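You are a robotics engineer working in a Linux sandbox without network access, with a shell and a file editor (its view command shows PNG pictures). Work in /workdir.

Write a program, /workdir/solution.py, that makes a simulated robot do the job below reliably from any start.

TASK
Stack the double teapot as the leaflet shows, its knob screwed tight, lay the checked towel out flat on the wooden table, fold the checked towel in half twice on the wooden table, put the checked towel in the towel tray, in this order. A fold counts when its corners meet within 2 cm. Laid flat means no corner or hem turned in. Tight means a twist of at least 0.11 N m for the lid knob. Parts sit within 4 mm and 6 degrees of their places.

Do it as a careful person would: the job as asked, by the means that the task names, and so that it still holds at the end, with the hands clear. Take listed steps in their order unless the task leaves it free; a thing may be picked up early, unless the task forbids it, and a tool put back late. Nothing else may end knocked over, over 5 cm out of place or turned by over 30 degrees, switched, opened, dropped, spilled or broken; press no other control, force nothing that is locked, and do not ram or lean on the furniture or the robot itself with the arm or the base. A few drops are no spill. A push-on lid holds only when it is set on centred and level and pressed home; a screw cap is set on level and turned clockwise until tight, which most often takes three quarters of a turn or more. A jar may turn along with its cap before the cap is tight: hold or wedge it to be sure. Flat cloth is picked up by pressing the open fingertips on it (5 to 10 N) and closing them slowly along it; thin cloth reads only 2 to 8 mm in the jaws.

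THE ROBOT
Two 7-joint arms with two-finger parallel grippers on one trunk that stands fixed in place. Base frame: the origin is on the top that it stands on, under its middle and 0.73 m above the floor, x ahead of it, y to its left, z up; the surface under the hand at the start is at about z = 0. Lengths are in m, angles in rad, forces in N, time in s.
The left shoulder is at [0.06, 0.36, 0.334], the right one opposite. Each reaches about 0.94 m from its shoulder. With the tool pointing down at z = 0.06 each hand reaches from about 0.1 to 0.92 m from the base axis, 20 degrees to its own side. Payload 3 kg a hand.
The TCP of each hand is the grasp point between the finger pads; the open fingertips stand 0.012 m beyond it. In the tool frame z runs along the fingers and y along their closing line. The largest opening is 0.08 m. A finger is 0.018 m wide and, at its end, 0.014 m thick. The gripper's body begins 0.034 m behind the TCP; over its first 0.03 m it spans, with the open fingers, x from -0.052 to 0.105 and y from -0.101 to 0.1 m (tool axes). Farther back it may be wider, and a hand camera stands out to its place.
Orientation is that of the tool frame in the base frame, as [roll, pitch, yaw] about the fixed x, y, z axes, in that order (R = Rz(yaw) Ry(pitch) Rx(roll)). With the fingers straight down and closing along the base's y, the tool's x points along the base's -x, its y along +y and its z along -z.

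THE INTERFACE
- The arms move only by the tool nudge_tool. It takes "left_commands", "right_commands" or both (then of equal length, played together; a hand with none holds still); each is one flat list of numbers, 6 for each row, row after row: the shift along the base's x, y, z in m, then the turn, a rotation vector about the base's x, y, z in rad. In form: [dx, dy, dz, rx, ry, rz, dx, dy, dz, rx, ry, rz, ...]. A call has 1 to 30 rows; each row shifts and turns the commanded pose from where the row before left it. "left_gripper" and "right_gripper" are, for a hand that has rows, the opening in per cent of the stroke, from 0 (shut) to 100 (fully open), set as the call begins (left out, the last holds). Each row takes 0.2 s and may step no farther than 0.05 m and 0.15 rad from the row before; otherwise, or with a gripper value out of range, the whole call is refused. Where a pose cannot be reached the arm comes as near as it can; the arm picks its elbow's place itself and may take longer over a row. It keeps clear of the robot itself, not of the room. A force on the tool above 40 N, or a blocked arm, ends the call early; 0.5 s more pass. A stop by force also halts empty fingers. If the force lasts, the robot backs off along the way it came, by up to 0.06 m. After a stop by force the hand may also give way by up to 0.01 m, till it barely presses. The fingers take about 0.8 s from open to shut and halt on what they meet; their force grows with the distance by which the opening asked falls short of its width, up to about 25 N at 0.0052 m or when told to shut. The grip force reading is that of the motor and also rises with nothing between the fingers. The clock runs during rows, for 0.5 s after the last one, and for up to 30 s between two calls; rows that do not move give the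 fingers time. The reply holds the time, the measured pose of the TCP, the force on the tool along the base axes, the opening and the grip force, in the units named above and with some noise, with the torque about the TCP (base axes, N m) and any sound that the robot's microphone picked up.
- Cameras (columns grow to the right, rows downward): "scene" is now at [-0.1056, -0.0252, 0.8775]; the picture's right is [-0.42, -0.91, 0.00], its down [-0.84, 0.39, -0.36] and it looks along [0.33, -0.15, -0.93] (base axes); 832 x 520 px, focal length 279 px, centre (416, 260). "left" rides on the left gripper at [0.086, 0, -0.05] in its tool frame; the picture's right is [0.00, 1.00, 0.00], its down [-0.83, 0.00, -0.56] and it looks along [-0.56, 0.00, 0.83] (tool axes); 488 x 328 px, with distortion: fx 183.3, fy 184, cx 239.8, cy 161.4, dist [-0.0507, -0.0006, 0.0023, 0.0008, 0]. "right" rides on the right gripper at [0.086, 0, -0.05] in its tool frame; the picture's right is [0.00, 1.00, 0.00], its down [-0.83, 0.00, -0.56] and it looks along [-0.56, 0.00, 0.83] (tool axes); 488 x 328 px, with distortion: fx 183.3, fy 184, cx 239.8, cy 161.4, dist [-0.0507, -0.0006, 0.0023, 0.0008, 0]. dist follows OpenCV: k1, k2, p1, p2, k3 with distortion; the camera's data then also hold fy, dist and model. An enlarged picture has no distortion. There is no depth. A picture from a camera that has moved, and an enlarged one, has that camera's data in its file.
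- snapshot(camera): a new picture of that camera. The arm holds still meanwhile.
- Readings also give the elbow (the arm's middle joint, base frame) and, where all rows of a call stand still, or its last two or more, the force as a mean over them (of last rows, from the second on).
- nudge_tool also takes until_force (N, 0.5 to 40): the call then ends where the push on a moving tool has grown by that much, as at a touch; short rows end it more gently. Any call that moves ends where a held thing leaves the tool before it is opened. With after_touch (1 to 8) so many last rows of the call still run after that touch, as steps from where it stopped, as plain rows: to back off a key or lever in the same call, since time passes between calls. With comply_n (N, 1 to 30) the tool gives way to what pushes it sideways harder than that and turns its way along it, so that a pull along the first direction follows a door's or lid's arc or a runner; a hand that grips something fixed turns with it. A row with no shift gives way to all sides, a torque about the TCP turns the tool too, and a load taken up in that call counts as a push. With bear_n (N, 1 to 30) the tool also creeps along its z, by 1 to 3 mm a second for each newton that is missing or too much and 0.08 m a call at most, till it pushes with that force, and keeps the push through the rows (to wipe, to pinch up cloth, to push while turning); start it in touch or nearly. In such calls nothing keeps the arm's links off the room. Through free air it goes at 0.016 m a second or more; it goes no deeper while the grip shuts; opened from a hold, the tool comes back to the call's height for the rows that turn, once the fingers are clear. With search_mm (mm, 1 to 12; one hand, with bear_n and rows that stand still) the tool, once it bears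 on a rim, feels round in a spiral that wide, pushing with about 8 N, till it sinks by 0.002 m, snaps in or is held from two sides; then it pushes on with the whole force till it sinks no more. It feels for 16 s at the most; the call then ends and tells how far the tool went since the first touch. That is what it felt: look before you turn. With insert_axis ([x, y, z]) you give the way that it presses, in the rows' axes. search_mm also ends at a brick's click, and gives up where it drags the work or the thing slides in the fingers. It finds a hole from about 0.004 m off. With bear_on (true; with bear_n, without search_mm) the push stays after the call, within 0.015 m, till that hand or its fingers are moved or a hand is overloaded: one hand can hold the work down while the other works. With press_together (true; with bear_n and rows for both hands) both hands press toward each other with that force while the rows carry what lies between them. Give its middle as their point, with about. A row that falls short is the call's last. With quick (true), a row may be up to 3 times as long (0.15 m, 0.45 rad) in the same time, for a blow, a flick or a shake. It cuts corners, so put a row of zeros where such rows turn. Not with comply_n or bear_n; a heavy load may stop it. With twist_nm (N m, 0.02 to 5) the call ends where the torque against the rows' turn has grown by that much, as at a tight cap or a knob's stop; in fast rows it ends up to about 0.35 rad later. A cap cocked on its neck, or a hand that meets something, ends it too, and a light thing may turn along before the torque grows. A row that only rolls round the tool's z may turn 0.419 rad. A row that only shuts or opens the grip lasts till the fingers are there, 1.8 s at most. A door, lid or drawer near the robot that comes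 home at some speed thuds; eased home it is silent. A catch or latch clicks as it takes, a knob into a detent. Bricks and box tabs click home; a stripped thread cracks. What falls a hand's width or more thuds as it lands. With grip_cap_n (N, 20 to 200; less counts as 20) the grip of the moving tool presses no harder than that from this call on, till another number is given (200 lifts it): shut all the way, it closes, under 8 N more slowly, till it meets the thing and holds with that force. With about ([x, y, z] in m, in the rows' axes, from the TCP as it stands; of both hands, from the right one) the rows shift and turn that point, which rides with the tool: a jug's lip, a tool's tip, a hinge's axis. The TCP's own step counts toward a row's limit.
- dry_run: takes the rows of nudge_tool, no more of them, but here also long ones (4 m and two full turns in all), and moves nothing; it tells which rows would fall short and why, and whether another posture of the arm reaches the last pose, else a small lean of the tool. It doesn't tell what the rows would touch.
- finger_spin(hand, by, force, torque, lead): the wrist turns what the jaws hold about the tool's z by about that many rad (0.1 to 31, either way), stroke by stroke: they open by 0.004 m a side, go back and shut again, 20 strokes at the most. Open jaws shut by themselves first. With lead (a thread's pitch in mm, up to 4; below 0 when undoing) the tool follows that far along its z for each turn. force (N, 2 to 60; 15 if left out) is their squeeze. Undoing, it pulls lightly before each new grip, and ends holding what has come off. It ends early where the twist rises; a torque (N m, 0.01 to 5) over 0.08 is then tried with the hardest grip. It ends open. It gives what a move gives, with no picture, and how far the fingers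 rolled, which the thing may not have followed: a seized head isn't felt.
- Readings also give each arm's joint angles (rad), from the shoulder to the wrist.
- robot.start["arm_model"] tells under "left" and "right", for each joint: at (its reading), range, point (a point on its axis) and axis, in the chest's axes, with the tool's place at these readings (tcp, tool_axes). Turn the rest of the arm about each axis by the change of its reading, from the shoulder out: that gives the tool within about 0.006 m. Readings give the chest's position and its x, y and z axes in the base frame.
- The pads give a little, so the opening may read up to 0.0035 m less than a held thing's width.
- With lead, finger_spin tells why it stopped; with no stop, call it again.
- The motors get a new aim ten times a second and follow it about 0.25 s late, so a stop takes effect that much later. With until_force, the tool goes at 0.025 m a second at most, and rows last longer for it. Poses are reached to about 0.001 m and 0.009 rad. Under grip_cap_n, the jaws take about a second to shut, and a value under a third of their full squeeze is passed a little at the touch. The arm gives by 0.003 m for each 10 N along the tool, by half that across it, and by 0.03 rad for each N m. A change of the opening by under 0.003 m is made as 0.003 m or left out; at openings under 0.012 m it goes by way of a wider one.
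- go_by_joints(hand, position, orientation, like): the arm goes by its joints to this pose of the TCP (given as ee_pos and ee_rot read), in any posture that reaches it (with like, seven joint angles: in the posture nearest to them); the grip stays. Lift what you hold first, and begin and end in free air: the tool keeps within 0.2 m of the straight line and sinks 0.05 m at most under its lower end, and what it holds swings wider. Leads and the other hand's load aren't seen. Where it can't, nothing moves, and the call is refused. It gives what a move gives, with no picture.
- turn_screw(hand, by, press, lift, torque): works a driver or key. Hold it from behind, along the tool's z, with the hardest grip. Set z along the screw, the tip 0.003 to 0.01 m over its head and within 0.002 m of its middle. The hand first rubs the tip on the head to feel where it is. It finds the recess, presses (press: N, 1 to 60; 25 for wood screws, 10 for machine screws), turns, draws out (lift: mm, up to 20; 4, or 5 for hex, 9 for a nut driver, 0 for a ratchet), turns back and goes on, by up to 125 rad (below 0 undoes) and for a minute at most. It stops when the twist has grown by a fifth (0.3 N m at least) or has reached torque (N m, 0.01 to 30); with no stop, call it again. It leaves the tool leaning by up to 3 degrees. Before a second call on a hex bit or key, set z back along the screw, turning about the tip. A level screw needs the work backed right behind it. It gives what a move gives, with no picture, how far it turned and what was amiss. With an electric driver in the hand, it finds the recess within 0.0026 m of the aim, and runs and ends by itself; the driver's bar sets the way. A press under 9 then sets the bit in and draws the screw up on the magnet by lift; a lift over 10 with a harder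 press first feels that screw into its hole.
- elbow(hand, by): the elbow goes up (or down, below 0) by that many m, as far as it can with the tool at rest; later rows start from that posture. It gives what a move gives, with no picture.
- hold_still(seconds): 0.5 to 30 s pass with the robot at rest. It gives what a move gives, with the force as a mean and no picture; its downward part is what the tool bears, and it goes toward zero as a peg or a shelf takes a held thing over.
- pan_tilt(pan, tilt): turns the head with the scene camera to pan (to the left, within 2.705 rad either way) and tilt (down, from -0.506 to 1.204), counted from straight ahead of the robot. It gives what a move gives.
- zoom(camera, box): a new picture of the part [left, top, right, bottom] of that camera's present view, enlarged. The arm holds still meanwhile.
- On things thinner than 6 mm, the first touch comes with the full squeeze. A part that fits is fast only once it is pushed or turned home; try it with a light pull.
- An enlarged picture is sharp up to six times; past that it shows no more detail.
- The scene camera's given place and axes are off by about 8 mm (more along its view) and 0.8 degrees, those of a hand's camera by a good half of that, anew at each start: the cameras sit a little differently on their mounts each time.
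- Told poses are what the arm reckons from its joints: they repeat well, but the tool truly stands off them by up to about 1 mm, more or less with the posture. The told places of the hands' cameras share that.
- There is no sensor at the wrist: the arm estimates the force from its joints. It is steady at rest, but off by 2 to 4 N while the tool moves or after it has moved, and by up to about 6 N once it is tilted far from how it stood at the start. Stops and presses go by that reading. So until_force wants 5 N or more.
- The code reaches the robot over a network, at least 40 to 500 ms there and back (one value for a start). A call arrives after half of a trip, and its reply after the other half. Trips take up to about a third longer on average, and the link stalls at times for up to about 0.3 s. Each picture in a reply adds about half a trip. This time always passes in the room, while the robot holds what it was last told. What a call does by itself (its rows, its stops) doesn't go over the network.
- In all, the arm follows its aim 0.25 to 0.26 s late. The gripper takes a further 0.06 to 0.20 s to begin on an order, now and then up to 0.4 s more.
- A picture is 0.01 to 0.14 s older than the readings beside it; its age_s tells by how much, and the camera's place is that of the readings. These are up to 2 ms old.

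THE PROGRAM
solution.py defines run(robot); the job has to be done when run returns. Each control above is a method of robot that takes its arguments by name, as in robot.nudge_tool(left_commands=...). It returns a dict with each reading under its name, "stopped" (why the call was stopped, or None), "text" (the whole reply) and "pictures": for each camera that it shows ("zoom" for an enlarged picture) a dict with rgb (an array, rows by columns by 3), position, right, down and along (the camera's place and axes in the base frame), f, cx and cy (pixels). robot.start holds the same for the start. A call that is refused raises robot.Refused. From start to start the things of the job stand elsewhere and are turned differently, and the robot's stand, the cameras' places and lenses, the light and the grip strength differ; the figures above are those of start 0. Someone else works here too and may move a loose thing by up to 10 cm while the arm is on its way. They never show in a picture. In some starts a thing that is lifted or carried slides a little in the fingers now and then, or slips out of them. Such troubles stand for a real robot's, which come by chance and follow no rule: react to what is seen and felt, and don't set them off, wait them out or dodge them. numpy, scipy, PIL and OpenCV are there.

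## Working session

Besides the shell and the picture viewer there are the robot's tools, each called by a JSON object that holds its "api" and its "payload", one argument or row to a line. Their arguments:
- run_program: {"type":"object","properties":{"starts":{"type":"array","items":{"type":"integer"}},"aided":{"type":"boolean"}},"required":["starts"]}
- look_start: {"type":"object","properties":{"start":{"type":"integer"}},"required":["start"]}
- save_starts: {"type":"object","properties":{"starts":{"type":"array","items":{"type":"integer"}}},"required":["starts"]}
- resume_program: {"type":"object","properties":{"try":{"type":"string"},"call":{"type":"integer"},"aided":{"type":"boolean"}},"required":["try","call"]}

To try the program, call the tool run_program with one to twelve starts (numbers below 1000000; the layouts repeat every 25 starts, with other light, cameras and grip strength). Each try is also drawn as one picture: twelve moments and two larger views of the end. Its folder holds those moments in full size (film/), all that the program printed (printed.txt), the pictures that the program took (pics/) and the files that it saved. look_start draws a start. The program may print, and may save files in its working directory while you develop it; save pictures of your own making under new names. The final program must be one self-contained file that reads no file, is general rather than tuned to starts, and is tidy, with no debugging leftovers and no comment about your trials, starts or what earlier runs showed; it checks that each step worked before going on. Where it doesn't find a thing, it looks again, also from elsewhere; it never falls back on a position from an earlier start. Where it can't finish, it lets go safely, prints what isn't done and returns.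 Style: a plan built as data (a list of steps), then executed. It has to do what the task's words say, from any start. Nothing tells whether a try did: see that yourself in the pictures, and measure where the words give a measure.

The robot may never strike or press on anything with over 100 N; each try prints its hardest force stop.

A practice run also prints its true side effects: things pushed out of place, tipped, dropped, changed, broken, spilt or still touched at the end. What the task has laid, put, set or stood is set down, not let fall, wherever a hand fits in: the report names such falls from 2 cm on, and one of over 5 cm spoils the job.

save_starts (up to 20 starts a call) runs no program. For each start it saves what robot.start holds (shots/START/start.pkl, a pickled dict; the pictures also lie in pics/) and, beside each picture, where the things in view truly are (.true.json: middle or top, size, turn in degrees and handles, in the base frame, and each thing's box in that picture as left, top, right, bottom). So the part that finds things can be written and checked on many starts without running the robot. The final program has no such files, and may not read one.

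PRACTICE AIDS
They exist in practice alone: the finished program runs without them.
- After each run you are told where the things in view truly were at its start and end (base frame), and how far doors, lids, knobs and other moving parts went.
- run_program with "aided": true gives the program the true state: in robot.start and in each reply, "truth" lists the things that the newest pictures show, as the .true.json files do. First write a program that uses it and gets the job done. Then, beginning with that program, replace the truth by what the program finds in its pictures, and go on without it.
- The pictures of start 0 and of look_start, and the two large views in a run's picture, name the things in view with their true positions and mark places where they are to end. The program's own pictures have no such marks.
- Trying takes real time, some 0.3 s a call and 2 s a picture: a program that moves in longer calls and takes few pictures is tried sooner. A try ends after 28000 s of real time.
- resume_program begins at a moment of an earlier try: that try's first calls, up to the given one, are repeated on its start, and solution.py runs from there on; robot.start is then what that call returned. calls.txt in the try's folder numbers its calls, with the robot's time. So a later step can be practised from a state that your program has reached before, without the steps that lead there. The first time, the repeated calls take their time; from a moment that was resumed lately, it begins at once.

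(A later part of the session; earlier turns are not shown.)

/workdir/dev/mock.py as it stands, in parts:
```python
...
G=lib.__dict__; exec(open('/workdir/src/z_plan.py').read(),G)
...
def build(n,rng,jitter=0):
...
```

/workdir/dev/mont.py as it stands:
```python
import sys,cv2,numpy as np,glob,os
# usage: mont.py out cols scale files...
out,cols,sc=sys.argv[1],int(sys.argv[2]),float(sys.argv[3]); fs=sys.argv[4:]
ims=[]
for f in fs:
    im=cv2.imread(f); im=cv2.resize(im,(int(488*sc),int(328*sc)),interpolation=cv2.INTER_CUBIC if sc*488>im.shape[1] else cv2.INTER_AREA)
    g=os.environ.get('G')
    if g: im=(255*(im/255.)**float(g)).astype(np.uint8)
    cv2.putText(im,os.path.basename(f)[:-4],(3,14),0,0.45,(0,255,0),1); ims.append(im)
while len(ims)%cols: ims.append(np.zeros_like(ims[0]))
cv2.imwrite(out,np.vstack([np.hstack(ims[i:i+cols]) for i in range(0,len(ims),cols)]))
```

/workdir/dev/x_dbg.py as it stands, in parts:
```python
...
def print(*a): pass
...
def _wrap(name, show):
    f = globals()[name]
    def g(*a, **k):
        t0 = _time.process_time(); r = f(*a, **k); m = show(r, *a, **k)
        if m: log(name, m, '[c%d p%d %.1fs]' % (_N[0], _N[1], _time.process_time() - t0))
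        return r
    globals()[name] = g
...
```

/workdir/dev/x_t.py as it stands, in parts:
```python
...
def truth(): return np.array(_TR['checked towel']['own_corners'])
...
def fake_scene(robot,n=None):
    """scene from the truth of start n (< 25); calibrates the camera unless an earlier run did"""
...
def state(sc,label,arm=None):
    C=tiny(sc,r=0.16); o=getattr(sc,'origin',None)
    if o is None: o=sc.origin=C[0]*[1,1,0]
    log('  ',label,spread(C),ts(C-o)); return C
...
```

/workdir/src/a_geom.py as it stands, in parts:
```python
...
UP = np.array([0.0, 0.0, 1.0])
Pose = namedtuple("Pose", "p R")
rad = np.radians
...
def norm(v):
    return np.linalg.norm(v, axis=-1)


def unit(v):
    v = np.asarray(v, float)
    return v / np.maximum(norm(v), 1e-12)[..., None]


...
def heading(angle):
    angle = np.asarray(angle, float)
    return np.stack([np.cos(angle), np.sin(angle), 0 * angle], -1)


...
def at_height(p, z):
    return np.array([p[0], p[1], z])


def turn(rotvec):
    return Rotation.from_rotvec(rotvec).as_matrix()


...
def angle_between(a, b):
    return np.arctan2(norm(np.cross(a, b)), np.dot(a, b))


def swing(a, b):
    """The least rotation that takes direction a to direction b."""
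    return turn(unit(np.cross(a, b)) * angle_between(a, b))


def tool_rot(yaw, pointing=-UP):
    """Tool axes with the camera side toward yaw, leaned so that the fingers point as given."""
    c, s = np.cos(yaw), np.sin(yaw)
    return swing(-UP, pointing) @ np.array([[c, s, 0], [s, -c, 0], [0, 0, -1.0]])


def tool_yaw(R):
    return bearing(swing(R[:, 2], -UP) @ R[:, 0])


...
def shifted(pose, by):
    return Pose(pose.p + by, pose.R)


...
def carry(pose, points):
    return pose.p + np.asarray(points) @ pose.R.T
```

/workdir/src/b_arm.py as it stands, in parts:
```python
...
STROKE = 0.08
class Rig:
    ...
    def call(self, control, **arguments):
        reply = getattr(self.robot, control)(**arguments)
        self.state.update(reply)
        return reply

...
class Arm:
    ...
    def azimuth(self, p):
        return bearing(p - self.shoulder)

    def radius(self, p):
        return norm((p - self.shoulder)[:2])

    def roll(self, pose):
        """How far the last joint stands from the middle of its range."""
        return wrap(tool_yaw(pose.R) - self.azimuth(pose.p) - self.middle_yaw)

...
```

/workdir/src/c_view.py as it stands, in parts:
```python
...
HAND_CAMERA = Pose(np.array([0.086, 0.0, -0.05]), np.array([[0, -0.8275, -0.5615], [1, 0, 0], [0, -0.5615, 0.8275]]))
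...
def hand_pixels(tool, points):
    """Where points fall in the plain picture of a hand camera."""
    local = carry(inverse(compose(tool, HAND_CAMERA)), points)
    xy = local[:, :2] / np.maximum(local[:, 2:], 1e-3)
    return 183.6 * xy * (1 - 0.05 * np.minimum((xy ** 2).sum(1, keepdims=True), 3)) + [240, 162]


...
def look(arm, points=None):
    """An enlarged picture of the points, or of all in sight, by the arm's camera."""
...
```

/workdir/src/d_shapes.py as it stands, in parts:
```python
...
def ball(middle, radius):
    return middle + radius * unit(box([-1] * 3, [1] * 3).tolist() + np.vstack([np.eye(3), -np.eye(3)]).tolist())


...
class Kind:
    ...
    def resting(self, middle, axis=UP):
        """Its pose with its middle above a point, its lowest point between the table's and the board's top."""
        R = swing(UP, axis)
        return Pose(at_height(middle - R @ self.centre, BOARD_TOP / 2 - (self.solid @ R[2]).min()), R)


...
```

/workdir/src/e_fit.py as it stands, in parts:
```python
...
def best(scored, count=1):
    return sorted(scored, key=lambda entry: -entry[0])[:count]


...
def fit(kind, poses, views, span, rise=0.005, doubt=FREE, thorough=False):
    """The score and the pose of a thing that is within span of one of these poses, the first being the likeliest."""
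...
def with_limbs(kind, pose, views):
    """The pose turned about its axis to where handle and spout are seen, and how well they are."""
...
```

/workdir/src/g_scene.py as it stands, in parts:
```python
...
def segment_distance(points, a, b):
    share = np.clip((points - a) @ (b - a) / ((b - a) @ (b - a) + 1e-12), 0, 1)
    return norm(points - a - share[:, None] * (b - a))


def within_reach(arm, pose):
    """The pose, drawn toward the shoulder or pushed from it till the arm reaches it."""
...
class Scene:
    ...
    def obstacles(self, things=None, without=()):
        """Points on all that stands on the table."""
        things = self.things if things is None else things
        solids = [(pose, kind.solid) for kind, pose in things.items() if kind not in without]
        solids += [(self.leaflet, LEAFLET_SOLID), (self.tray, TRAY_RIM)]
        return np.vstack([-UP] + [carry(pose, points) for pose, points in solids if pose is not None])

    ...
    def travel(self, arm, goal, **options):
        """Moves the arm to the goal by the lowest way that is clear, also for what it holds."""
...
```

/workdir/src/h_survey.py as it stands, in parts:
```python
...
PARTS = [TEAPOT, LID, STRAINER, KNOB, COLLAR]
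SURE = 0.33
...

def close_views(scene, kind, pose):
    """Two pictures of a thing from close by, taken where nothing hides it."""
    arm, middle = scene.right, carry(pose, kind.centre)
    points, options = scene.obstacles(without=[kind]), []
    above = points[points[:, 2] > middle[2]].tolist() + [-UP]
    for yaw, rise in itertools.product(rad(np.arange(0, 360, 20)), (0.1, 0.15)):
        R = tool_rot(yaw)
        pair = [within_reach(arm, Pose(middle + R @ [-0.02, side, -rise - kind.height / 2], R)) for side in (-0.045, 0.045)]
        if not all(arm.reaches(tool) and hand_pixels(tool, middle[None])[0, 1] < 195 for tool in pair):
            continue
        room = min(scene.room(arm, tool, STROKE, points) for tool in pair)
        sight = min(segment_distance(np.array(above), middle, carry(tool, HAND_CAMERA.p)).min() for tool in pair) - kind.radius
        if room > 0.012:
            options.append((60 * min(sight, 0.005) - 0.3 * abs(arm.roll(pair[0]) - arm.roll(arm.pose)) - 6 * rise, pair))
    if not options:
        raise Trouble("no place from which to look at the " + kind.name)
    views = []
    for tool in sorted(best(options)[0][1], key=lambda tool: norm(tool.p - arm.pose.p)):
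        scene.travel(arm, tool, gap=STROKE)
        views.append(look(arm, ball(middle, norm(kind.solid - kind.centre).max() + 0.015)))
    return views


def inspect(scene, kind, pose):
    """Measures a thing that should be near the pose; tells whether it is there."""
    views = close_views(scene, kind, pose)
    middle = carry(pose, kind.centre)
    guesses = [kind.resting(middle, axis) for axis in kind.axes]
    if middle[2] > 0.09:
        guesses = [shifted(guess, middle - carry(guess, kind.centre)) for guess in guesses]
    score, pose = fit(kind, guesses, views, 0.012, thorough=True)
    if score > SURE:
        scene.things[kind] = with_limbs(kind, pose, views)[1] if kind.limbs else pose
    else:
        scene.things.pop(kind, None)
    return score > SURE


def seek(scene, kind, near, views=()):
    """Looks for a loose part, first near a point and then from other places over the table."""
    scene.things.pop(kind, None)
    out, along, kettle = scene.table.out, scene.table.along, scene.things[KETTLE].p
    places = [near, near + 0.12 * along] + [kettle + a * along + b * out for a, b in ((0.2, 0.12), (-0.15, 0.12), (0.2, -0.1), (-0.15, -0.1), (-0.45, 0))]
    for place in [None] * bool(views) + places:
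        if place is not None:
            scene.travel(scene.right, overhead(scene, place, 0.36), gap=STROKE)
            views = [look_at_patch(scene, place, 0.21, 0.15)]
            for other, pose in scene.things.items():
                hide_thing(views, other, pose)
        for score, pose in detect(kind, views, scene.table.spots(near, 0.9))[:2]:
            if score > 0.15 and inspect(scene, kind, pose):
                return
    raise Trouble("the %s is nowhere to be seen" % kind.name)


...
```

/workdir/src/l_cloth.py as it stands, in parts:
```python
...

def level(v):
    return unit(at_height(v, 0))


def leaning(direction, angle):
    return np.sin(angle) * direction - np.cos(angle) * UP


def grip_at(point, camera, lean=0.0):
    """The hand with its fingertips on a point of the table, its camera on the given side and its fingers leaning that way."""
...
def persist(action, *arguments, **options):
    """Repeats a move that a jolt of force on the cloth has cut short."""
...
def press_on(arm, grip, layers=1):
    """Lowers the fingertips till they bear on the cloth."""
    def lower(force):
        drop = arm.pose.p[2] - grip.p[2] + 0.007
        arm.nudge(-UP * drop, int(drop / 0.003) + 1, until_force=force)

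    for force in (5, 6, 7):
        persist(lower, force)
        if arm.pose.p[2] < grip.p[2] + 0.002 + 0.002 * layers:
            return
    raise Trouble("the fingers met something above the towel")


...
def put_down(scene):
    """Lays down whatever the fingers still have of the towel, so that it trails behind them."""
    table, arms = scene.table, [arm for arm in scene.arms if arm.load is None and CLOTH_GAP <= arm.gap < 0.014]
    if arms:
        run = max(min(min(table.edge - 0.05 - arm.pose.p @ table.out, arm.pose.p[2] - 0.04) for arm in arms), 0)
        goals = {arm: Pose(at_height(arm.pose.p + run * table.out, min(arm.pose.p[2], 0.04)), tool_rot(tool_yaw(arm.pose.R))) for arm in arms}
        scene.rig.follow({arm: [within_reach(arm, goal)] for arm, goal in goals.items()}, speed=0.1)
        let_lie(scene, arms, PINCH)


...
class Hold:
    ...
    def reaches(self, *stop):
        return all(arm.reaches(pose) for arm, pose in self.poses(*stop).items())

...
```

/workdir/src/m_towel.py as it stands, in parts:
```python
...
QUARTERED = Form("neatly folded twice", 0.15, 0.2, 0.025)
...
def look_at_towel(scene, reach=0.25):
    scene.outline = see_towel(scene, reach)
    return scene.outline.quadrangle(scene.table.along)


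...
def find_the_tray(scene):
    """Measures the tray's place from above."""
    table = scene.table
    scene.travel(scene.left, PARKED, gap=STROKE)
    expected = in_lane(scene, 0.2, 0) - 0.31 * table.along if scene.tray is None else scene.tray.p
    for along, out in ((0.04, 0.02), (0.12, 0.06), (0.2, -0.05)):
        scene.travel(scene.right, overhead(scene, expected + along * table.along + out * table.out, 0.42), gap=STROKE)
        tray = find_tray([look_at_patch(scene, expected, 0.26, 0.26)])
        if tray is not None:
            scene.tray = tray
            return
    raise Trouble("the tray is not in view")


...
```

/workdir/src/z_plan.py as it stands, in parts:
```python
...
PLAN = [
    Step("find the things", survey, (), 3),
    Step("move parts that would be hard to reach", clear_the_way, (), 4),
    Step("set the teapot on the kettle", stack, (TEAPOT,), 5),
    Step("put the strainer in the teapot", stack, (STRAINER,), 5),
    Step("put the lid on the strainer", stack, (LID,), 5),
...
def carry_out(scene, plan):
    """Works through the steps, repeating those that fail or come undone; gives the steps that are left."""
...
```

```bash
cd /workdir && python - <<'E'
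import re
p='src/h_survey.py'; s=open(p).read()
old=s[s.index("def close_views"):s.index("def seek")]
new='''def close_views(scene, kind, pose):
    """Two pictures of a thing from close by, taken where nothing hides it; none if there is no such place."""
    arm, middle = scene.right, carry(pose, kind.centre)
    points, options = scene.obstacles(without=[kind]), []
    above = points[points[:, 2] > middle[2]].tolist() + [-UP]
    for lean, rises in ((0, (0.1, 0.15)), (15, (0.1, 0.15, 0.2)), (30, (0.12, 0.18, 0.25))):
        for yaw, rise in itertools.product(rad(np.arange(0, 360, 20)), rises):
            R = tool_rot(yaw, leaning(heading(arm.azimuth(middle)), rad(lean)))
            pair = [within_reach(arm, Pose(middle + R @ [-0.02, side, -rise - kind.height / 2], R)) for side in (-0.045, 0.045)]
            if not all(arm.reaches(tool) and hand_pixels(tool, middle[None])[0, 1] < 195 for tool in pair):
                continue
            room = min(scene.room(arm, tool, STROKE, points) for tool in pair)
            sight = min(segment_distance(np.array(above), middle, carry(tool, HAND_CAMERA.p)).min() for tool in pair) - kind.radius
            if room > 0.012:
                options.append((60 * min(sight, 0.005) - 0.3 * abs(arm.roll(pair[0]) - arm.roll(arm.pose)) - 6 * rise, pair))
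        if options:
            break
    views = []
    for tool in sorted(best(options)[0][1] if options else [], key=lambda tool: norm(tool.p - arm.pose.p)):
        scene.travel(arm, tool, gap=STROKE)
        views.append(look(arm, ball(middle, norm(kind.solid - kind.centre).max() + 0.015)))
    return views


def inspect(scene, kind, pose):
    """Measures a thing that should be near the pose; tells whether it is there."""
    views = close_views(scene, kind, pose)
    middle = carry(pose, kind.centre)
    guesses = [kind.resting(middle, axis) for axis in kind.axes]
    if middle[2] > 0.09:
        guesses = [shifted(guess, middle - carry(guess, kind.centre)) for guess in guesses]
    score, pose = fit(kind, guesses, views, 0.012, thorough=True) if views else (0.0, pose)
    if score > SURE:
        scene.things[kind] = with_limbs(kind, pose, views)[1] if kind.limbs else pose
    else:
        scene.things.pop(kind, None)
    return score > SURE


'''
open(p,'w').write(s.replace(old,new))
p='src/l_cloth.py'; s=open(p).read()
blk='''def level(v):
    return unit(at_height(v, 0))


def leaning(direction, angle):
    return np.sin(angle) * direction - np.cos(angle) * UP


'''
open(p,'w').write(s.replace(blk,''))
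p='src/a_geom.py'; s=open(p).read()
open(p,'w').write(s.replace("def turn(rotvec):",blk+"def turn(rotvec):"))
E
cat dev/lib.py; cat > dev/t_views.py <<'E'
from mock import *
for n in range(25):
    b,sc=build(n,np.random.default_rng(0)); o=[]
    G['look']=lambda arm,*a:arm.pose; sc.travel=lambda arm,p,**k:b.st.update(right_ee_pos=p.p,right_ee_rot=Rotation.from_matrix(p.R).as_euler('xyz')) or sc.rig.state.update(b.st)
    for k in PARTS:
        for d in (0,0.012):
            p=sc.things[k]; v=close_views(sc,k,shifted(p,d*heading(sc.right.azimuth(p.p))))
            l=None if not v else int(np.degrees(angle_between(v[0].R[:,2],-UP))+.5)
            if l!=0: o.append('%s r%.3f %s'%(k.name,sc.right.radius(p.p)+d,l))
    if o: print(n,*o)
E
cd dev && python t_views.py; python mock.py 2 10 18 23
```

```text
import glob,sys
sys.path[:0]=['/workdir/dev']
for _f in sorted(glob.glob('/workdir/src/[a-y]_*.py')): exec(compile(open(_f).read(),_f,'exec'),globals())
from data import load,mont,pic
np.set_printoptions(precision=4,suppress=True,linewidth=170)
2 te0/0 st0/14 li0/19 co10/10 kn0/0 rows 280 out 0.000 4s
10 te0/0 st0/0 li0/0 co0/0 kn10/10 rows 290 out 0.000 4s
18 TROUBLE no way to take the strainer rows 19 out 0.000 0s
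23 TROUBLE no way to take the collar rows 19 out 0.000 3s
```

```bash
cd /workdir && cut -c1-190 runs/091_start57/log.txt | grep -B8 "call 263" | head -9; sed -n 229,262p runs/091_start57/calls.txt | cut -c1-60 | tr '\n' ';' | sed 's/ s nudge_tool//g'; C=4 python dev/mont.py pics/m0.png 3 0.8 $(ls runs/091_start69/pics/*zoom.png | awk -F/ '{n=substr($4,1,3)+0; if (n>=240 && n<=268) print}') $(ls runs/091_start57/pics/29[0-4]*zoom.png)
```

```text
307   pinch l 2.3 (F1 z0.2) r 2.6 (F2 z-0.1)
332   see 0.1141 [292 387 299 395] mis 11 c211 open 1.0 top 0.013 z [1 2]
354   pinch l 2.6 (F2 z0.5) r 2.6 (F2 z-0.1)
374   see 0.0600 [300 202 307 201] mis 8 c229 F1 [-9,-1,-2] [-6,6,0] hem [1,-2,-2]
389 TROUBLE fold the towel again | the fingers met something above the towel c229-237
400   see 0.0601 [299 204 307 202] mis 8 c244 F1 [-9,-1,-2] [-6,6,0] hem [1,-2,-2]
423 TROUBLE fold the towel again | the towel is not between the fingers c241-258
424    call 259  ['left hand the arm can: row 2 (row 2: the arm would meet the other arm; short by 0.0 m and 0.105 rad)'] [0.3106, -0.0421, 0.0295]
429    call 263  ['right handthe arm can: row 2 (row 2: the arm would meet the other arm; short by 0.007 m and 0.0 rad)'] [0.3105, -0.0421, 0.0429]
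229 374.0 s zoom;230 376.4;231 380.9;232 381.0 s zoom;233 382.1;234 384.8;235 386.7;236 387.7;237 388.9;238 389.9;239 391.3;240 392.1;241 393.5;242 397.8;243 400.3;244 400.4 s zoom;245 403.0;246 407.5;247 407.6 s zoom;248 408.7;249 411.3;250 413.7;251 414.5;252 415.6;253 416.6;254 417.7;255 419.2;256 420.8;257 421.6;258 422.6;259 423.7;260 425.3;261 426.9;262 428.1;ls: cannot access 'runs/091_start57/pics/29[0-4]*zoom.png': No such file or directory
```

View /workdir/pics/m0.png

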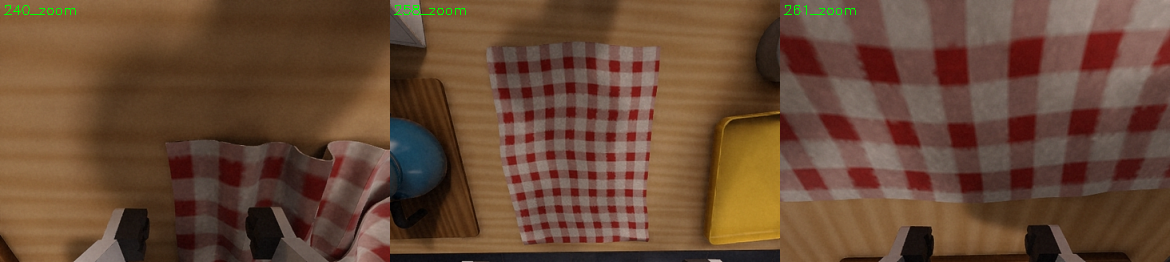

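```bash
cd /workdir && python - <<'E'
p='src/l_cloth.py'; s=open(p).read()
s=s.replace("    for force in (5, 6, 7):\n        persist(lower, force)","    for force in (5, 6, 7, 8, 10):\n        persist(lower, force)")
s=s.replace("""        goals = {arm: Pose(at_height(arm.pose.p + run * table.out, min(arm.pose.p[2], 0.04)), tool_rot(tool_yaw(arm.pose.R))) for arm in arms}
""","""        goals = {arm: Pose(at_height(arm.pose.p + run * table.out, min(arm.pose.p[2], 0.04)), swing(arm.pose.R[:, 1], level(arm.pose.R[:, 1])) @ arm.pose.R)
                 for arm in arms}
""")
open(p,'w').write(s)
p='src/m_towel.py'; s=open(p).read()
s=s.replace("((0.04, 0.02), (0.12, 0.06), (0.2, -0.05))","((0.12, 0.03), (0.2, 0.06), (0.2, -0.08))")
open(p,'w').write(s)
E
cat > dev/x_e.py <<'E'
import json
_D={}
def rec(sc,label,**k):
    T=sc.table; B=np.array([T.along,T.out,UP]).T; f=lambda p:np.round(1000*np.asarray(p)@B,1).tolist()
    _D.setdefault(label,[]).append(dict(C=f(truth()),top=_TR['checked towel']['top_z'],l=f(sc.left.pose.p),r=f(sc.right.pose.p),g=[sc.left.gap,sc.right.gap],c=_N[0],t=sc.rig.state['t'],**{a:f(b) for a,b in k.items()})); json.dump(_D,open('data.json','w'))
def stage(sc,label):
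    sc.right.rig.call('zoom',camera='right',box=[0,0,488,328]); rec(sc,label)
def seen(sc,corner): sc.corner=corner; rec(sc,'seen',corner=corner)
_wrap('scoop',lambda r,sc,*a:stage(sc,'held'))
_wrap('look_at_towel',lambda r,sc,*a:rec(sc,'look',quad=r))
class Stop(Exception): pass
_confirm=confirm
def confirm(sc,form):
    if form is QUARTERED: look_at_towel(sc,0.16); raise Stop
    _confirm(sc,form)
def run(robot):
    sc=fake_scene(robot)
    try: carry_out(sc,[s._replace(tries=3) for s in PLAN[9:12]])
    except Stop: pass
E
./mx; ls runs/*/mount.json | sed 's/.*start//; s/\/.*//' | sort -n | uniq | tr '\n' ' '
```

```text
0 3 5 7 9 12 17 19 22 
```

{"api": "run_program", "payload": {
  "starts": [1,2,4,5,6,7,8,9,10,11,12,13],
  "aided": true
}}

```text
start 1: the program ran to its end; ended at 240 s after 129 calls; force stops 2, the hardest at 40 N; side effects: none; picture: runs/095_start1/film.png
truly, at the start (base frame, m): enamel kettle middle [0.594, -0.351, 0.06], turned 45.0 degrees; enamel teapot middle [0.713, -0.506, 0.05], turned -25.0 degrees; tea strainer middle [0.798, -0.398, 0.038], turned -105.0 degrees; teapot lid middle [0.673, -0.174, 0.03], turned -22.0 degrees; knob collar middle [0.882, -0.442, 0.004], turned 75.0 degrees; lid knob middle [0.779, -0.221, 0.01], turned 25.0 degrees; checked towel middle [0.381, -0.181, 0.01], its own corners [[0.566, -0.15, 0.001], [0.346, 0.016, 0.001], [0.379, -0.189, 0.013], [0.4, -0.386, 0.002]], 60% lying open; wooden table top [0.301, -0.286, 0.0], turned 135.0 degrees; towel tray top [0.246, 0.097, 0.004], turned 139.0 degrees; teapot leaflet middle [0.485, -0.632, 0.133], turned 126.0 degrees; drying board middle [0.658, -0.375, 0.005], turned 135.0 degrees
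truly, at the end (base frame, m): enamel kettle middle [0.594, -0.351, 0.06], turned 45.0 degrees; enamel teapot middle [0.713, -0.506, 0.05], turned -25.0 degrees; tea strainer middle [0.798, -0.398, 0.038], turned -105.0 degrees; teapot lid middle [0.673, -0.174, 0.03], turned -22.0 degrees; knob collar middle [0.882, -0.442, 0.004], turned 75.0 degrees; lid knob middle [0.779, -0.221, 0.01], turned 25.0 degrees; checked towel middle [0.469, -0.087, 0.003], its own corners [[0.292, -0.034, 0.004], [0.303, -0.044, 0.006], [0.501, -0.254, 0.011], [0.494, -0.232, 0.014]], 51% lying open; wooden table top [0.301, -0.286, 0.0], turned 135.0 degrees; towel tray top [0.243, 0.104, 0.004], turned 138.0 degrees; towel tray middle [0.243, 0.104, 0.015], turned 138.0 degrees; drying board middle [0.658, -0.375, 0.005], turned 135.0 degrees

start 2: the program ran to its end; ended at 93 s after 40 calls; force stops 0; side effects: none; picture: runs/095_start2/film.png
truly, at the start (base frame, m): enamel kettle middle [0.396, -0.524, 0.06], turned 0.0 degrees; enamel teapot middle [0.364, -0.676, 0.05], turned 0.0 degrees; tea strainer middle [0.519, -0.755, 0.032], turned 6.0 degrees; teapot lid middle [0.598, -0.668, 0.026], turned 81.0 degrees; knob collar middle [0.569, -0.51, 0.014], turned -161.0 degrees; lid knob middle [0.58, -0.424, 0.01], turned 43.0 degrees; checked towel middle [0.437, -0.214, 0.01], its own corners [[0.56, -0.356, 0.001], [0.588, -0.083, 0.001], [0.429, -0.217, 0.013], [0.272, -0.336, 0.002]], 59% lying open; wooden table top [0.21, -0.265, 0.0], turned 90.0 degrees; towel tray top [0.352, 0.113, 0.004], turned 65.0 degrees; teapot leaflet middle [0.09, -0.705, 0.133], turned 93.0 degrees; towel tray middle [0.352, 0.113, 0.015], turned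 65.0 degrees
truly, at the end (base frame, m): enamel kettle middle [0.396, -0.524, 0.06], turned 0.0 degrees; enamel teapot middle [0.364, -0.676, 0.05], turned 0.0 degrees; tea strainer middle [0.519, -0.755, 0.032], turned 6.0 degrees; teapot lid middle [0.598, -0.668, 0.026], turned 81.0 degrees; knob collar middle [0.569, -0.51, 0.014], turned -161.0 degrees; lid knob middle [0.58, -0.424, 0.01], turned 43.0 degrees; checked towel middle [0.436, -0.212, 0.01], its own corners [[0.565, -0.309, 0.001], [0.588, -0.083, 0.001], [0.428, -0.217, 0.013], [0.278, -0.346, 0.002]], 56% lying open; wooden table top [0.21, -0.265, 0.0], turned 90.0 degrees; towel tray top [0.352, 0.113, 0.004], turned 65.0 degrees; drying board middle [0.425, -0.586, 0.005], turned 90.0 degrees; towel tray middle [0.352, 0.113, 0.015], turned 65.0 degrees; teapot leaflet middle [0.09, -0.705, 0.133], turned 93.0 degrees

start 4: the program ran to its end; ended at 226 s after 122 calls; force stops 0; side effects: none; picture: runs/095_start4/film.png
truly, at the start (base frame, m): enamel kettle middle [0.577, -0.32, 0.06], turned 46.0 degrees; enamel teapot middle [0.664, -0.449, 0.05], turned 46.0 degrees; tea strainer middle [0.853, -0.41, 0.026], turned 29.0 degrees; teapot lid middle [0.734, -0.272, 0.03], turned 136.0 degrees; knob collar middle [0.445, -0.237, 0.004], turned 134.0 degrees; lid knob middle [0.782, -0.232, 0.01], turned -175.0 degrees; checked towel middle [0.381, -0.027, 0.01], its own corners [[0.568, -0.008, 0.001], [0.358, 0.173, 0.001], [0.378, -0.034, 0.013], [0.386, -0.232, 0.002]], 60% lying open; wooden table top [0.265, -0.251, 0.0], turned 135.0 degrees; towel tray top [0.193, 0.149, 0.004], turned 146.0 degrees; teapot leaflet middle [0.469, -0.655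, 0.133], turned 119.0 degrees; drying board middle [0.641, -0.342, 0.005], turned 136.0 degrees
truly, at the end (base frame, m): enamel kettle middle [0.577, -0.32, 0.06], turned 46.0 degrees; enamel teapot middle [0.664, -0.449, 0.05], turned 46.0 degrees; tea strainer middle [0.853, -0.41, 0.026], turned 29.0 degrees; teapot lid middle [0.734, -0.272, 0.03], turned 136.0 degrees; knob collar middle [0.452, -0.251, 0.004], turned 117.0 degrees; lid knob middle [0.782, -0.232, 0.01], turned -175.0 degrees; checked towel middle [0.451, -0.046, 0.005], its own corners [[0.432, -0.154, 0.02], [0.442, -0.163, 0.005], [0.426, -0.164, 0.001], [0.425, -0.155, 0.001]], 27% lying open; wooden table top [0.265, -0.251, 0.0], turned 135.0 degrees; towel tray top [0.193, 0.149, 0.004], turned 146.0 degrees; towel tray middle [0.193, 0.149, 0.015], turned 146.0 degrees

start 5: the program ran to its end; ended at 163 s after 71 calls; force stops 0; side effects: none; picture: runs/095_start5/film.png
truly, at the start (base frame, m): enamel kettle middle [0.559, -0.315, 0.06], turned 45.0 degrees; enamel teapot middle [0.733, -0.476, 0.045], turned 49.0 degrees; tea strainer middle [0.85, -0.352, 0.032], turned -153.0 degrees; teapot lid middle [0.762, -0.23, 0.026], turned 89.0 degrees; knob collar middle [0.516, -0.124, 0.004], turned 52.0 degrees; lid knob middle [0.677, -0.117, 0.01], turned -78.0 degrees; checked towel middle [0.387, -0.03, 0.01], its own corners [[0.573, -0.005, 0.001], [0.36, 0.169, 0.001], [0.385, -0.038, 0.012], [0.399, -0.235, 0.002]], 60% lying open; wooden table top [0.265, -0.251, 0.0], turned 135.0 degrees; towel tray top [0.156, 0.129, 0.004], turned 133.0 degrees; teapot leaflet middle [0.49, -0.661, 0.133], turned 138.0 degrees; drying board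 middle [0.622, -0.339, 0.005], turned 135.0 degrees
truly, at the end (base frame, m): enamel kettle middle [0.559, -0.315, 0.06], turned 45.0 degrees; enamel teapot middle [0.733, -0.476, 0.045], turned 49.0 degrees; tea strainer middle [0.85, -0.352, 0.032], turned -153.0 degrees; teapot lid middle [0.762, -0.23, 0.026], turned 89.0 degrees; knob collar middle [0.516, -0.124, 0.004], turned 52.0 degrees; lid knob middle [0.677, -0.117, 0.01], turned -78.0 degrees; checked towel middle [0.424, -0.038, 0.006], its own corners [[0.398, -0.147, 0.016], [0.405, -0.156, 0.004], [0.395, -0.152, 0.002], [0.396, -0.143, 0.001]], 27% lying open; wooden table top [0.265, -0.251, 0.0], turned 135.0 degrees; towel tray top [0.156, 0.129, 0.004], turned 133.0 degrees; towel tray middle [0.156, 0.129, 0.015], turned 133.0 degrees

start 6: the program ran to its end; ended at 241 s after 101 calls; force stops 2, the hardest at 40 N; side effects: none; picture: runs/095_start6/film.png
truly, at the start (base frame, m): enamel kettle middle [0.559, -0.315, 0.06], turned 45.0 degrees; enamel teapot middle [0.746, -0.462, 0.045], turned 141.0 degrees; tea strainer middle [0.779, -0.324, 0.038], turned -160.0 degrees; teapot lid middle [0.716, -0.271, 0.03], turned 135.0 degrees; knob collar middle [0.638, -0.092, 0.004], turned 46.0 degrees; lid knob middle [0.743, -0.208, 0.01], turned -8.0 degrees; checked towel middle [0.325, -0.135, 0.01], its own corners [[0.512, -0.127, 0.001], [0.317, 0.065, 0.001], [0.323, -0.143, 0.013], [0.317, -0.34, 0.002]], 60% lying open; wooden table top [0.265, -0.251, 0.0], turned 135.0 degrees; towel tray top [0.171, 0.154, 0.004], turned 120.0 degrees; teapot leaflet middle [0.456, -0.608, 0.133], turned 137.0 degrees; drying board middle [0.622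, -0.339, 0.005], turned 135.0 degrees
truly, at the end (base frame, m): enamel kettle middle [0.559, -0.315, 0.06], turned 45.0 degrees; enamel teapot middle [0.746, -0.462, 0.045], turned 141.0 degrees; tea strainer middle [0.779, -0.324, 0.038], turned -160.0 degrees; teapot lid middle [0.716, -0.271, 0.03], turned 135.0 degrees; knob collar middle [0.638, -0.092, 0.004], turned 46.0 degrees; lid knob middle [0.743, -0.208, 0.01], turned -8.0 degrees; checked towel middle [0.423, -0.038, 0.002], its own corners [[0.238, 0.015, 0.009], [0.261, -0.01, 0.007], [0.478, -0.204, 0.001], [0.436, -0.196, 0.017]], 53% lying open; wooden table top [0.265, -0.251, 0.0], turned 135.0 degrees; towel tray top [0.171, 0.154, 0.004], turned 120.0 degrees

start 7: the program ran to its end; ended at 51 s after 27 calls; force stops 0; side effects: none; picture: runs/095_start7/film.png
truly, at the start (base frame, m): enamel kettle middle [0.559, -0.315, 0.06], turned 45.0 degrees; enamel teapot middle [0.687, -0.496, 0.048], turned -45.0 degrees; tea strainer middle [0.789, -0.452, 0.028], turned -60.0 degrees; teapot lid middle [0.733, -0.237, 0.03], turned 41.0 degrees; knob collar middle [0.534, -0.108, 0.004], turned -45.0 degrees; lid knob middle [0.559, -0.172, 0.01], turned 62.0 degrees; checked towel middle [0.38, -0.057, 0.01], its own corners [[0.567, -0.04, 0.001], [0.365, 0.138, 0.014], [0.378, -0.066, 0.013], [0.383, -0.262, 0.002]], 60% lying open; wooden table top [0.265, -0.251, 0.0], turned 135.0 degrees; towel tray top [0.191, 0.112, 0.004], turned 135.0 degrees; teapot leaflet middle [0.475, -0.657, 0.133], turned 127.0 degrees; drying board middle [0.622, -0.339, 0.005], turned 135.0 degrees
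truly, at the end (base frame, m): enamel kettle middle [0.559, -0.315, 0.06], turned 45.0 degrees; enamel teapot middle [0.687, -0.496, 0.048], turned -45.0 degrees; tea strainer middle [0.789, -0.452, 0.028], turned -60.0 degrees; teapot lid middle [0.733, -0.237, 0.03], turned 41.0 degrees; knob collar middle [0.534, -0.108, 0.004], turned -45.0 degrees; lid knob middle [0.559, -0.172, 0.01], turned 62.0 degrees; checked towel middle [0.432, -0.034, 0.011], its own corners [[0.613, -0.062, 0.001], [0.4, 0.122, 0.001], [0.298, 0.073, 0.028], [0.521, -0.141, 0.001]], 48% lying open; wooden table top [0.265, -0.251, 0.0], turned 135.0 degrees; towel tray top [0.191, 0.112, 0.004], turned 135.0 degrees

start 8: the program ran to its end; ended at 206 s after 83 calls; force stops 0; side effects: none; picture: runs/095_start8/film.png
truly, at the start (base frame, m): enamel kettle middle [0.559, -0.315, 0.06], turned 45.0 degrees; enamel teapot middle [0.643, -0.446, 0.05], turned 45.0 degrees; tea strainer middle [0.796, -0.44, 0.028], turned -114.0 degrees; teapot lid middle [0.777, -0.231, 0.021], turned -125.0 degrees; knob collar middle [0.536, -0.085, 0.005], turned 112.0 degrees; lid knob middle [0.751, -0.489, 0.01], turned 125.0 degrees; checked towel middle [0.393, -0.059, 0.01], its own corners [[0.577, -0.021, 0.001], [0.353, 0.137, 0.001], [0.391, -0.066, 0.012], [0.418, -0.262, 0.002]], 59% lying open; wooden table top [0.265, -0.251, 0.0], turned 135.0 degrees; towel tray top [0.192, 0.142, 0.004], turned 139.0 degrees; teapot leaflet middle [0.46, -0.613, 0.133], turned 139.0 degrees; drying board middle [0.622, -0.339, 0.005], turned 135.0 degrees
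truly, at the end (base frame, m): enamel kettle middle [0.559, -0.315, 0.06], turned 45.0 degrees; enamel teapot middle [0.643, -0.446, 0.05], turned 45.0 degrees; tea strainer middle [0.796, -0.44, 0.028], turned -114.0 degrees; teapot lid middle [0.777, -0.231, 0.021], turned -125.0 degrees; knob collar middle [0.521, -0.078, 0.004], turned 105.0 degrees; lid knob middle [0.751, -0.489, 0.01], turned 125.0 degrees; checked towel middle [0.415, -0.104, 0.002], its own corners [[0.396, 0.149, 0.001], [0.187, -0.184, 0.001], [0.428, -0.342, 0.018], [0.574, -0.036, 0.001]], 97% lying open; wooden table top [0.265, -0.251, 0.0], turned 135.0 degrees; towel tray top [0.192, 0.142, 0.004], turned 139.0 degrees

start 9: the program ran to its end; ended at 106 s after 54 calls; force stops 0; side effects: none; picture: runs/095_start9/film.png
truly, at the start (base frame, m): enamel kettle middle [0.523, -0.28, 0.06], turned 45.0 degrees; enamel teapot middle [0.608, -0.411, 0.05], turned 45.0 degrees; tea strainer middle [0.743, -0.435, 0.028], turned 123.0 degrees; teapot lid middle [0.653, -0.172, 0.03], turned -129.0 degrees; knob collar middle [0.801, -0.359, 0.004], turned 76.0 degrees; lid knob middle [0.719, -0.314, 0.02], turned 67.0 degrees; checked towel middle [0.354, -0.063, 0.01], its own corners [[0.539, -0.028, 0.001], [0.317, 0.134, 0.001], [0.353, -0.07, 0.013], [0.375, -0.267, 0.002]], 59% lying open; wooden table top [0.23, -0.216, 0.0], turned 135.0 degrees; towel tray top [0.164, 0.176, 0.004], turned 123.0 degrees; teapot leaflet middle [0.409, -0.563, 0.133], turned 140.0 degrees; drying board middle [0.587, -0.304, 0.005], turned 135.0 degrees
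truly, at the end (base frame, m): enamel kettle middle [0.523, -0.28, 0.06], turned 45.0 degrees; enamel teapot middle [0.608, -0.411, 0.05], turned 45.0 degrees; tea strainer middle [0.743, -0.435, 0.028], turned 123.0 degrees; teapot lid middle [0.653, -0.172, 0.03], turned -129.0 degrees; knob collar middle [0.801, -0.359, 0.004], turned 76.0 degrees; lid knob middle [0.719, -0.314, 0.02], turned 67.0 degrees; checked towel middle [0.385, -0.049, 0.002], its own corners [[0.388, 0.201, 0.011], [0.155, -0.115, 0.001], [0.386, -0.29, 0.001], [0.579, 0.003, 0.01]], 95% lying open; wooden table top [0.23, -0.216, 0.0], turned 135.0 degrees; towel tray top [0.164, 0.176, 0.004], turned 123.0 degrees

start 10: the program ran to its end; ended at 104 s after 47 calls; force stops 0; side effects: none; picture: runs/095_start10/film.png
truly, at the start (base frame, m): enamel kettle middle [0.372, -0.518, 0.06], turned 0.0 degrees; enamel teapot middle [0.339, -0.67, 0.05], turned 0.0 degrees; tea strainer middle [0.419, -0.772, 0.028], turned -91.0 degrees; teapot lid middle [0.502, -0.679, 0.03], turned 175.0 degrees; knob collar middle [0.549, -0.342, 0.004], turned -88.0 degrees; lid knob middle [0.525, -0.57, 0.02], turned -174.0 degrees; checked towel middle [0.348, -0.244, 0.01], its own corners [[0.512, -0.336, 0.001], [0.447, -0.069, 0.001], [0.344, -0.247, 0.013], [0.234, -0.414, 0.002]], 60% lying open; wooden table top [0.21, -0.265, 0.0], turned 90.0 degrees; towel tray top [0.362, 0.058, 0.004], turned 86.0 degrees; teapot leaflet middle [0.109, -0.71, 0.133], turned 86.0 degrees; towel tray middle [0.362, 0.058, 0.015], turned 86.0 degrees; drying board middle [0.4, -0.58, 0.005], turned 90.0 degrees
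truly, at the end (base frame, m): enamel kettle middle [0.372, -0.518, 0.06], turned 0.0 degrees; enamel teapot middle [0.339, -0.67, 0.05], turned 0.0 degrees; tea strainer middle [0.419, -0.772, 0.028], turned -91.0 degrees; teapot lid middle [0.502, -0.679, 0.03], turned 175.0 degrees; knob collar middle [0.549, -0.342, 0.004], turned -88.0 degrees; lid knob middle [0.525, -0.57, 0.02], turned -174.0 degrees; checked towel middle [0.347, -0.236, 0.009], its own corners [[0.505, -0.335, 0.001], [0.447, -0.069, 0.001], [0.345, -0.246, 0.013], [0.22, -0.38, 0.002]], 56% lying open; wooden table top [0.21, -0.265, 0.0], turned 90.0 degrees; towel tray top [0.362, 0.058, 0.004], turned 86.0 degrees; drying board middle [0.4, -0.58, 0.005], turned 90.0 degrees; towel tray middle [0.362, 0.058, 0.015], turned 86.0 degrees; teapot leaflet middle [0.109, -0.71, 0.133], turned 86.0 degrees

start 11: the program ran to its end; ended at 158 s after 84 calls; force stops 1, the hardest at 40 N; side effects: none; picture: runs/095_start11/film.png
truly, at the start (base frame, m): enamel kettle middle [0.559, -0.315, 0.06], turned 45.0 degrees; enamel teapot middle [0.717, -0.501, 0.045], turned 59.0 degrees; tea strainer middle [0.799, -0.324, 0.038], turned -46.0 degrees; teapot lid middle [0.716, -0.271, 0.03], turned 135.0 degrees; knob collar middle [0.582, -0.104, 0.004], turned -157.0 degrees; lid knob middle [0.644, -0.086, 0.01], turned -67.0 degrees; checked towel middle [0.327, -0.099, 0.01], its own corners [[0.514, -0.084, 0.001], [0.316, 0.094, 0.016], [0.325, -0.108, 0.012], [0.328, -0.304, 0.002]], 60% lying open; wooden table top [0.265, -0.251, 0.0], turned 135.0 degrees; towel tray top [0.195, 0.131, 0.004], turned 128.0 degrees; teapot leaflet middle [0.407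, -0.591, 0.133], turned 136.0 degrees; drying board middle [0.622, -0.339, 0.005], turned 135.0 degrees
truly, at the end (base frame, m): enamel kettle middle [0.559, -0.315, 0.06], turned 45.0 degrees; enamel teapot middle [0.717, -0.501, 0.045], turned 59.0 degrees; tea strainer middle [0.799, -0.324, 0.038], turned -46.0 degrees; teapot lid middle [0.716, -0.271, 0.03], turned 135.0 degrees; knob collar middle [0.582, -0.104, 0.004], turned -157.0 degrees; lid knob middle [0.644, -0.086, 0.01], turned -67.0 degrees; checked towel middle [0.422, -0.043, 0.005], its own corners [[0.377, -0.148, 0.005], [0.383, -0.153, 0.005], [0.378, -0.155, 0.001], [0.386, -0.146, 0.001]], 27% lying open; wooden table top [0.265, -0.251, 0.0], turned 135.0 degrees; towel tray top [0.195, 0.131, 0.004], turned 129.0 degrees; towel tray middle [0.195, 0.131, 0.015], turned 129.0 degrees

start 12: the program ran to its end; ended at 148 s after 81 calls; force stops 1, the hardest at 40 N; side effects: none; picture: runs/095_start12/film.png
truly, at the start (base frame, m): enamel kettle middle [0.558, -0.316, 0.06], turned 45.0 degrees; enamel teapot middle [0.698, -0.502, 0.046], turned -126.0 degrees; tea strainer middle [0.82, -0.277, 0.032], turned 147.0 degrees; teapot lid middle [0.857, -0.382, 0.02], turned -89.0 degrees; knob collar middle [0.572, -0.047, 0.004], turned 131.0 degrees; lid knob middle [0.718, -0.18, 0.01], turned -179.0 degrees; checked towel middle [0.315, -0.086, 0.01], its own corners [[0.502, -0.074, 0.001], [0.3, 0.113, 0.001], [0.312, -0.094, 0.013], [0.313, -0.292, 0.002]], 59% lying open; wooden table top [0.265, -0.251, 0.0], turned 135.0 degrees; towel tray top [0.144, 0.168, 0.004], turned 121.0 degrees; drying board middle [0.622, -0.339, 0.005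], turned 135.0 degrees; teapot leaflet middle [0.463, -0.617, 0.133], turned 135.0 degrees
truly, at the end (base frame, m): enamel kettle middle [0.558, -0.316, 0.06], turned 45.0 degrees; enamel teapot middle [0.698, -0.502, 0.046], turned -126.0 degrees; tea strainer middle [0.82, -0.277, 0.032], turned 147.0 degrees; teapot lid middle [0.857, -0.382, 0.02], turned -89.0 degrees; knob collar middle [0.572, -0.047, 0.004], turned 131.0 degrees; lid knob middle [0.718, -0.18, 0.01], turned -179.0 degrees; checked towel middle [0.424, -0.041, 0.005], its own corners [[0.398, -0.154, 0.005], [0.404, -0.156, 0.004], [0.392, -0.156, 0.001], [0.391, -0.146, 0.001]], 27% lying open; wooden table top [0.265, -0.251, 0.0], turned 135.0 degrees; towel tray top [0.144, 0.168, 0.004], turned 121.0 degrees; drying board middle [0.622, -0.339, 0.005], turned 135.0 degrees

start 13: the program ran to its end; ended at 276 s after 127 calls; force stops 2, the hardest at 40 N; side effects: none; picture: runs/095_start13/film.png
truly, at the start (base frame, m): enamel kettle middle [0.523, -0.28, 0.06], turned 45.0 degrees; enamel teapot middle [0.641, -0.428, 0.05], turned 97.0 degrees; tea strainer middle [0.803, -0.372, 0.028], turned -105.0 degrees; teapot lid middle [0.724, -0.264, 0.03], turned -63.0 degrees; knob collar middle [0.405, -0.215, 0.004], turned -166.0 degrees; lid knob middle [0.58, -0.052, 0.01], turned 168.0 degrees; checked towel middle [0.299, -0.07, 0.01], its own corners [[0.485, -0.042, 0.001], [0.267, 0.128, 0.001], [0.297, -0.078, 0.013], [0.314, -0.275, 0.002]], 59% lying open; wooden table top [0.23, -0.216, 0.0], turned 135.0 degrees; towel tray top [0.152, 0.16, 0.004], turned 137.0 degrees; drying board middle [0.587, -0.304, 0.005], turned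 135.0 degrees; teapot leaflet middle [0.468, -0.605, 0.133], turned 139.0 degrees
truly, at the end (base frame, m): enamel kettle middle [0.523, -0.28, 0.06], turned 45.0 degrees; enamel teapot middle [0.641, -0.428, 0.05], turned 97.0 degrees; tea strainer middle [0.803, -0.372, 0.028], turned -105.0 degrees; teapot lid middle [0.724, -0.264, 0.03], turned -63.0 degrees; knob collar middle [0.401, -0.219, 0.004], turned -167.0 degrees; lid knob middle [0.58, -0.056, 0.01], turned 173.0 degrees; checked towel middle [0.396, 0.001, 0.005], its own corners [[0.372, -0.11, 0.013], [0.382, -0.111, 0.002], [0.37, -0.115, 0.001], [0.364, -0.101, 0.001]], 27% lying open; wooden table top [0.23, -0.216, 0.0], turned 135.0 degrees; towel tray top [0.15, 0.163, 0.004], turned 137.0 degrees; towel tray middle [0.15, 0.163, 0.015], turned 137.0 degrees
```

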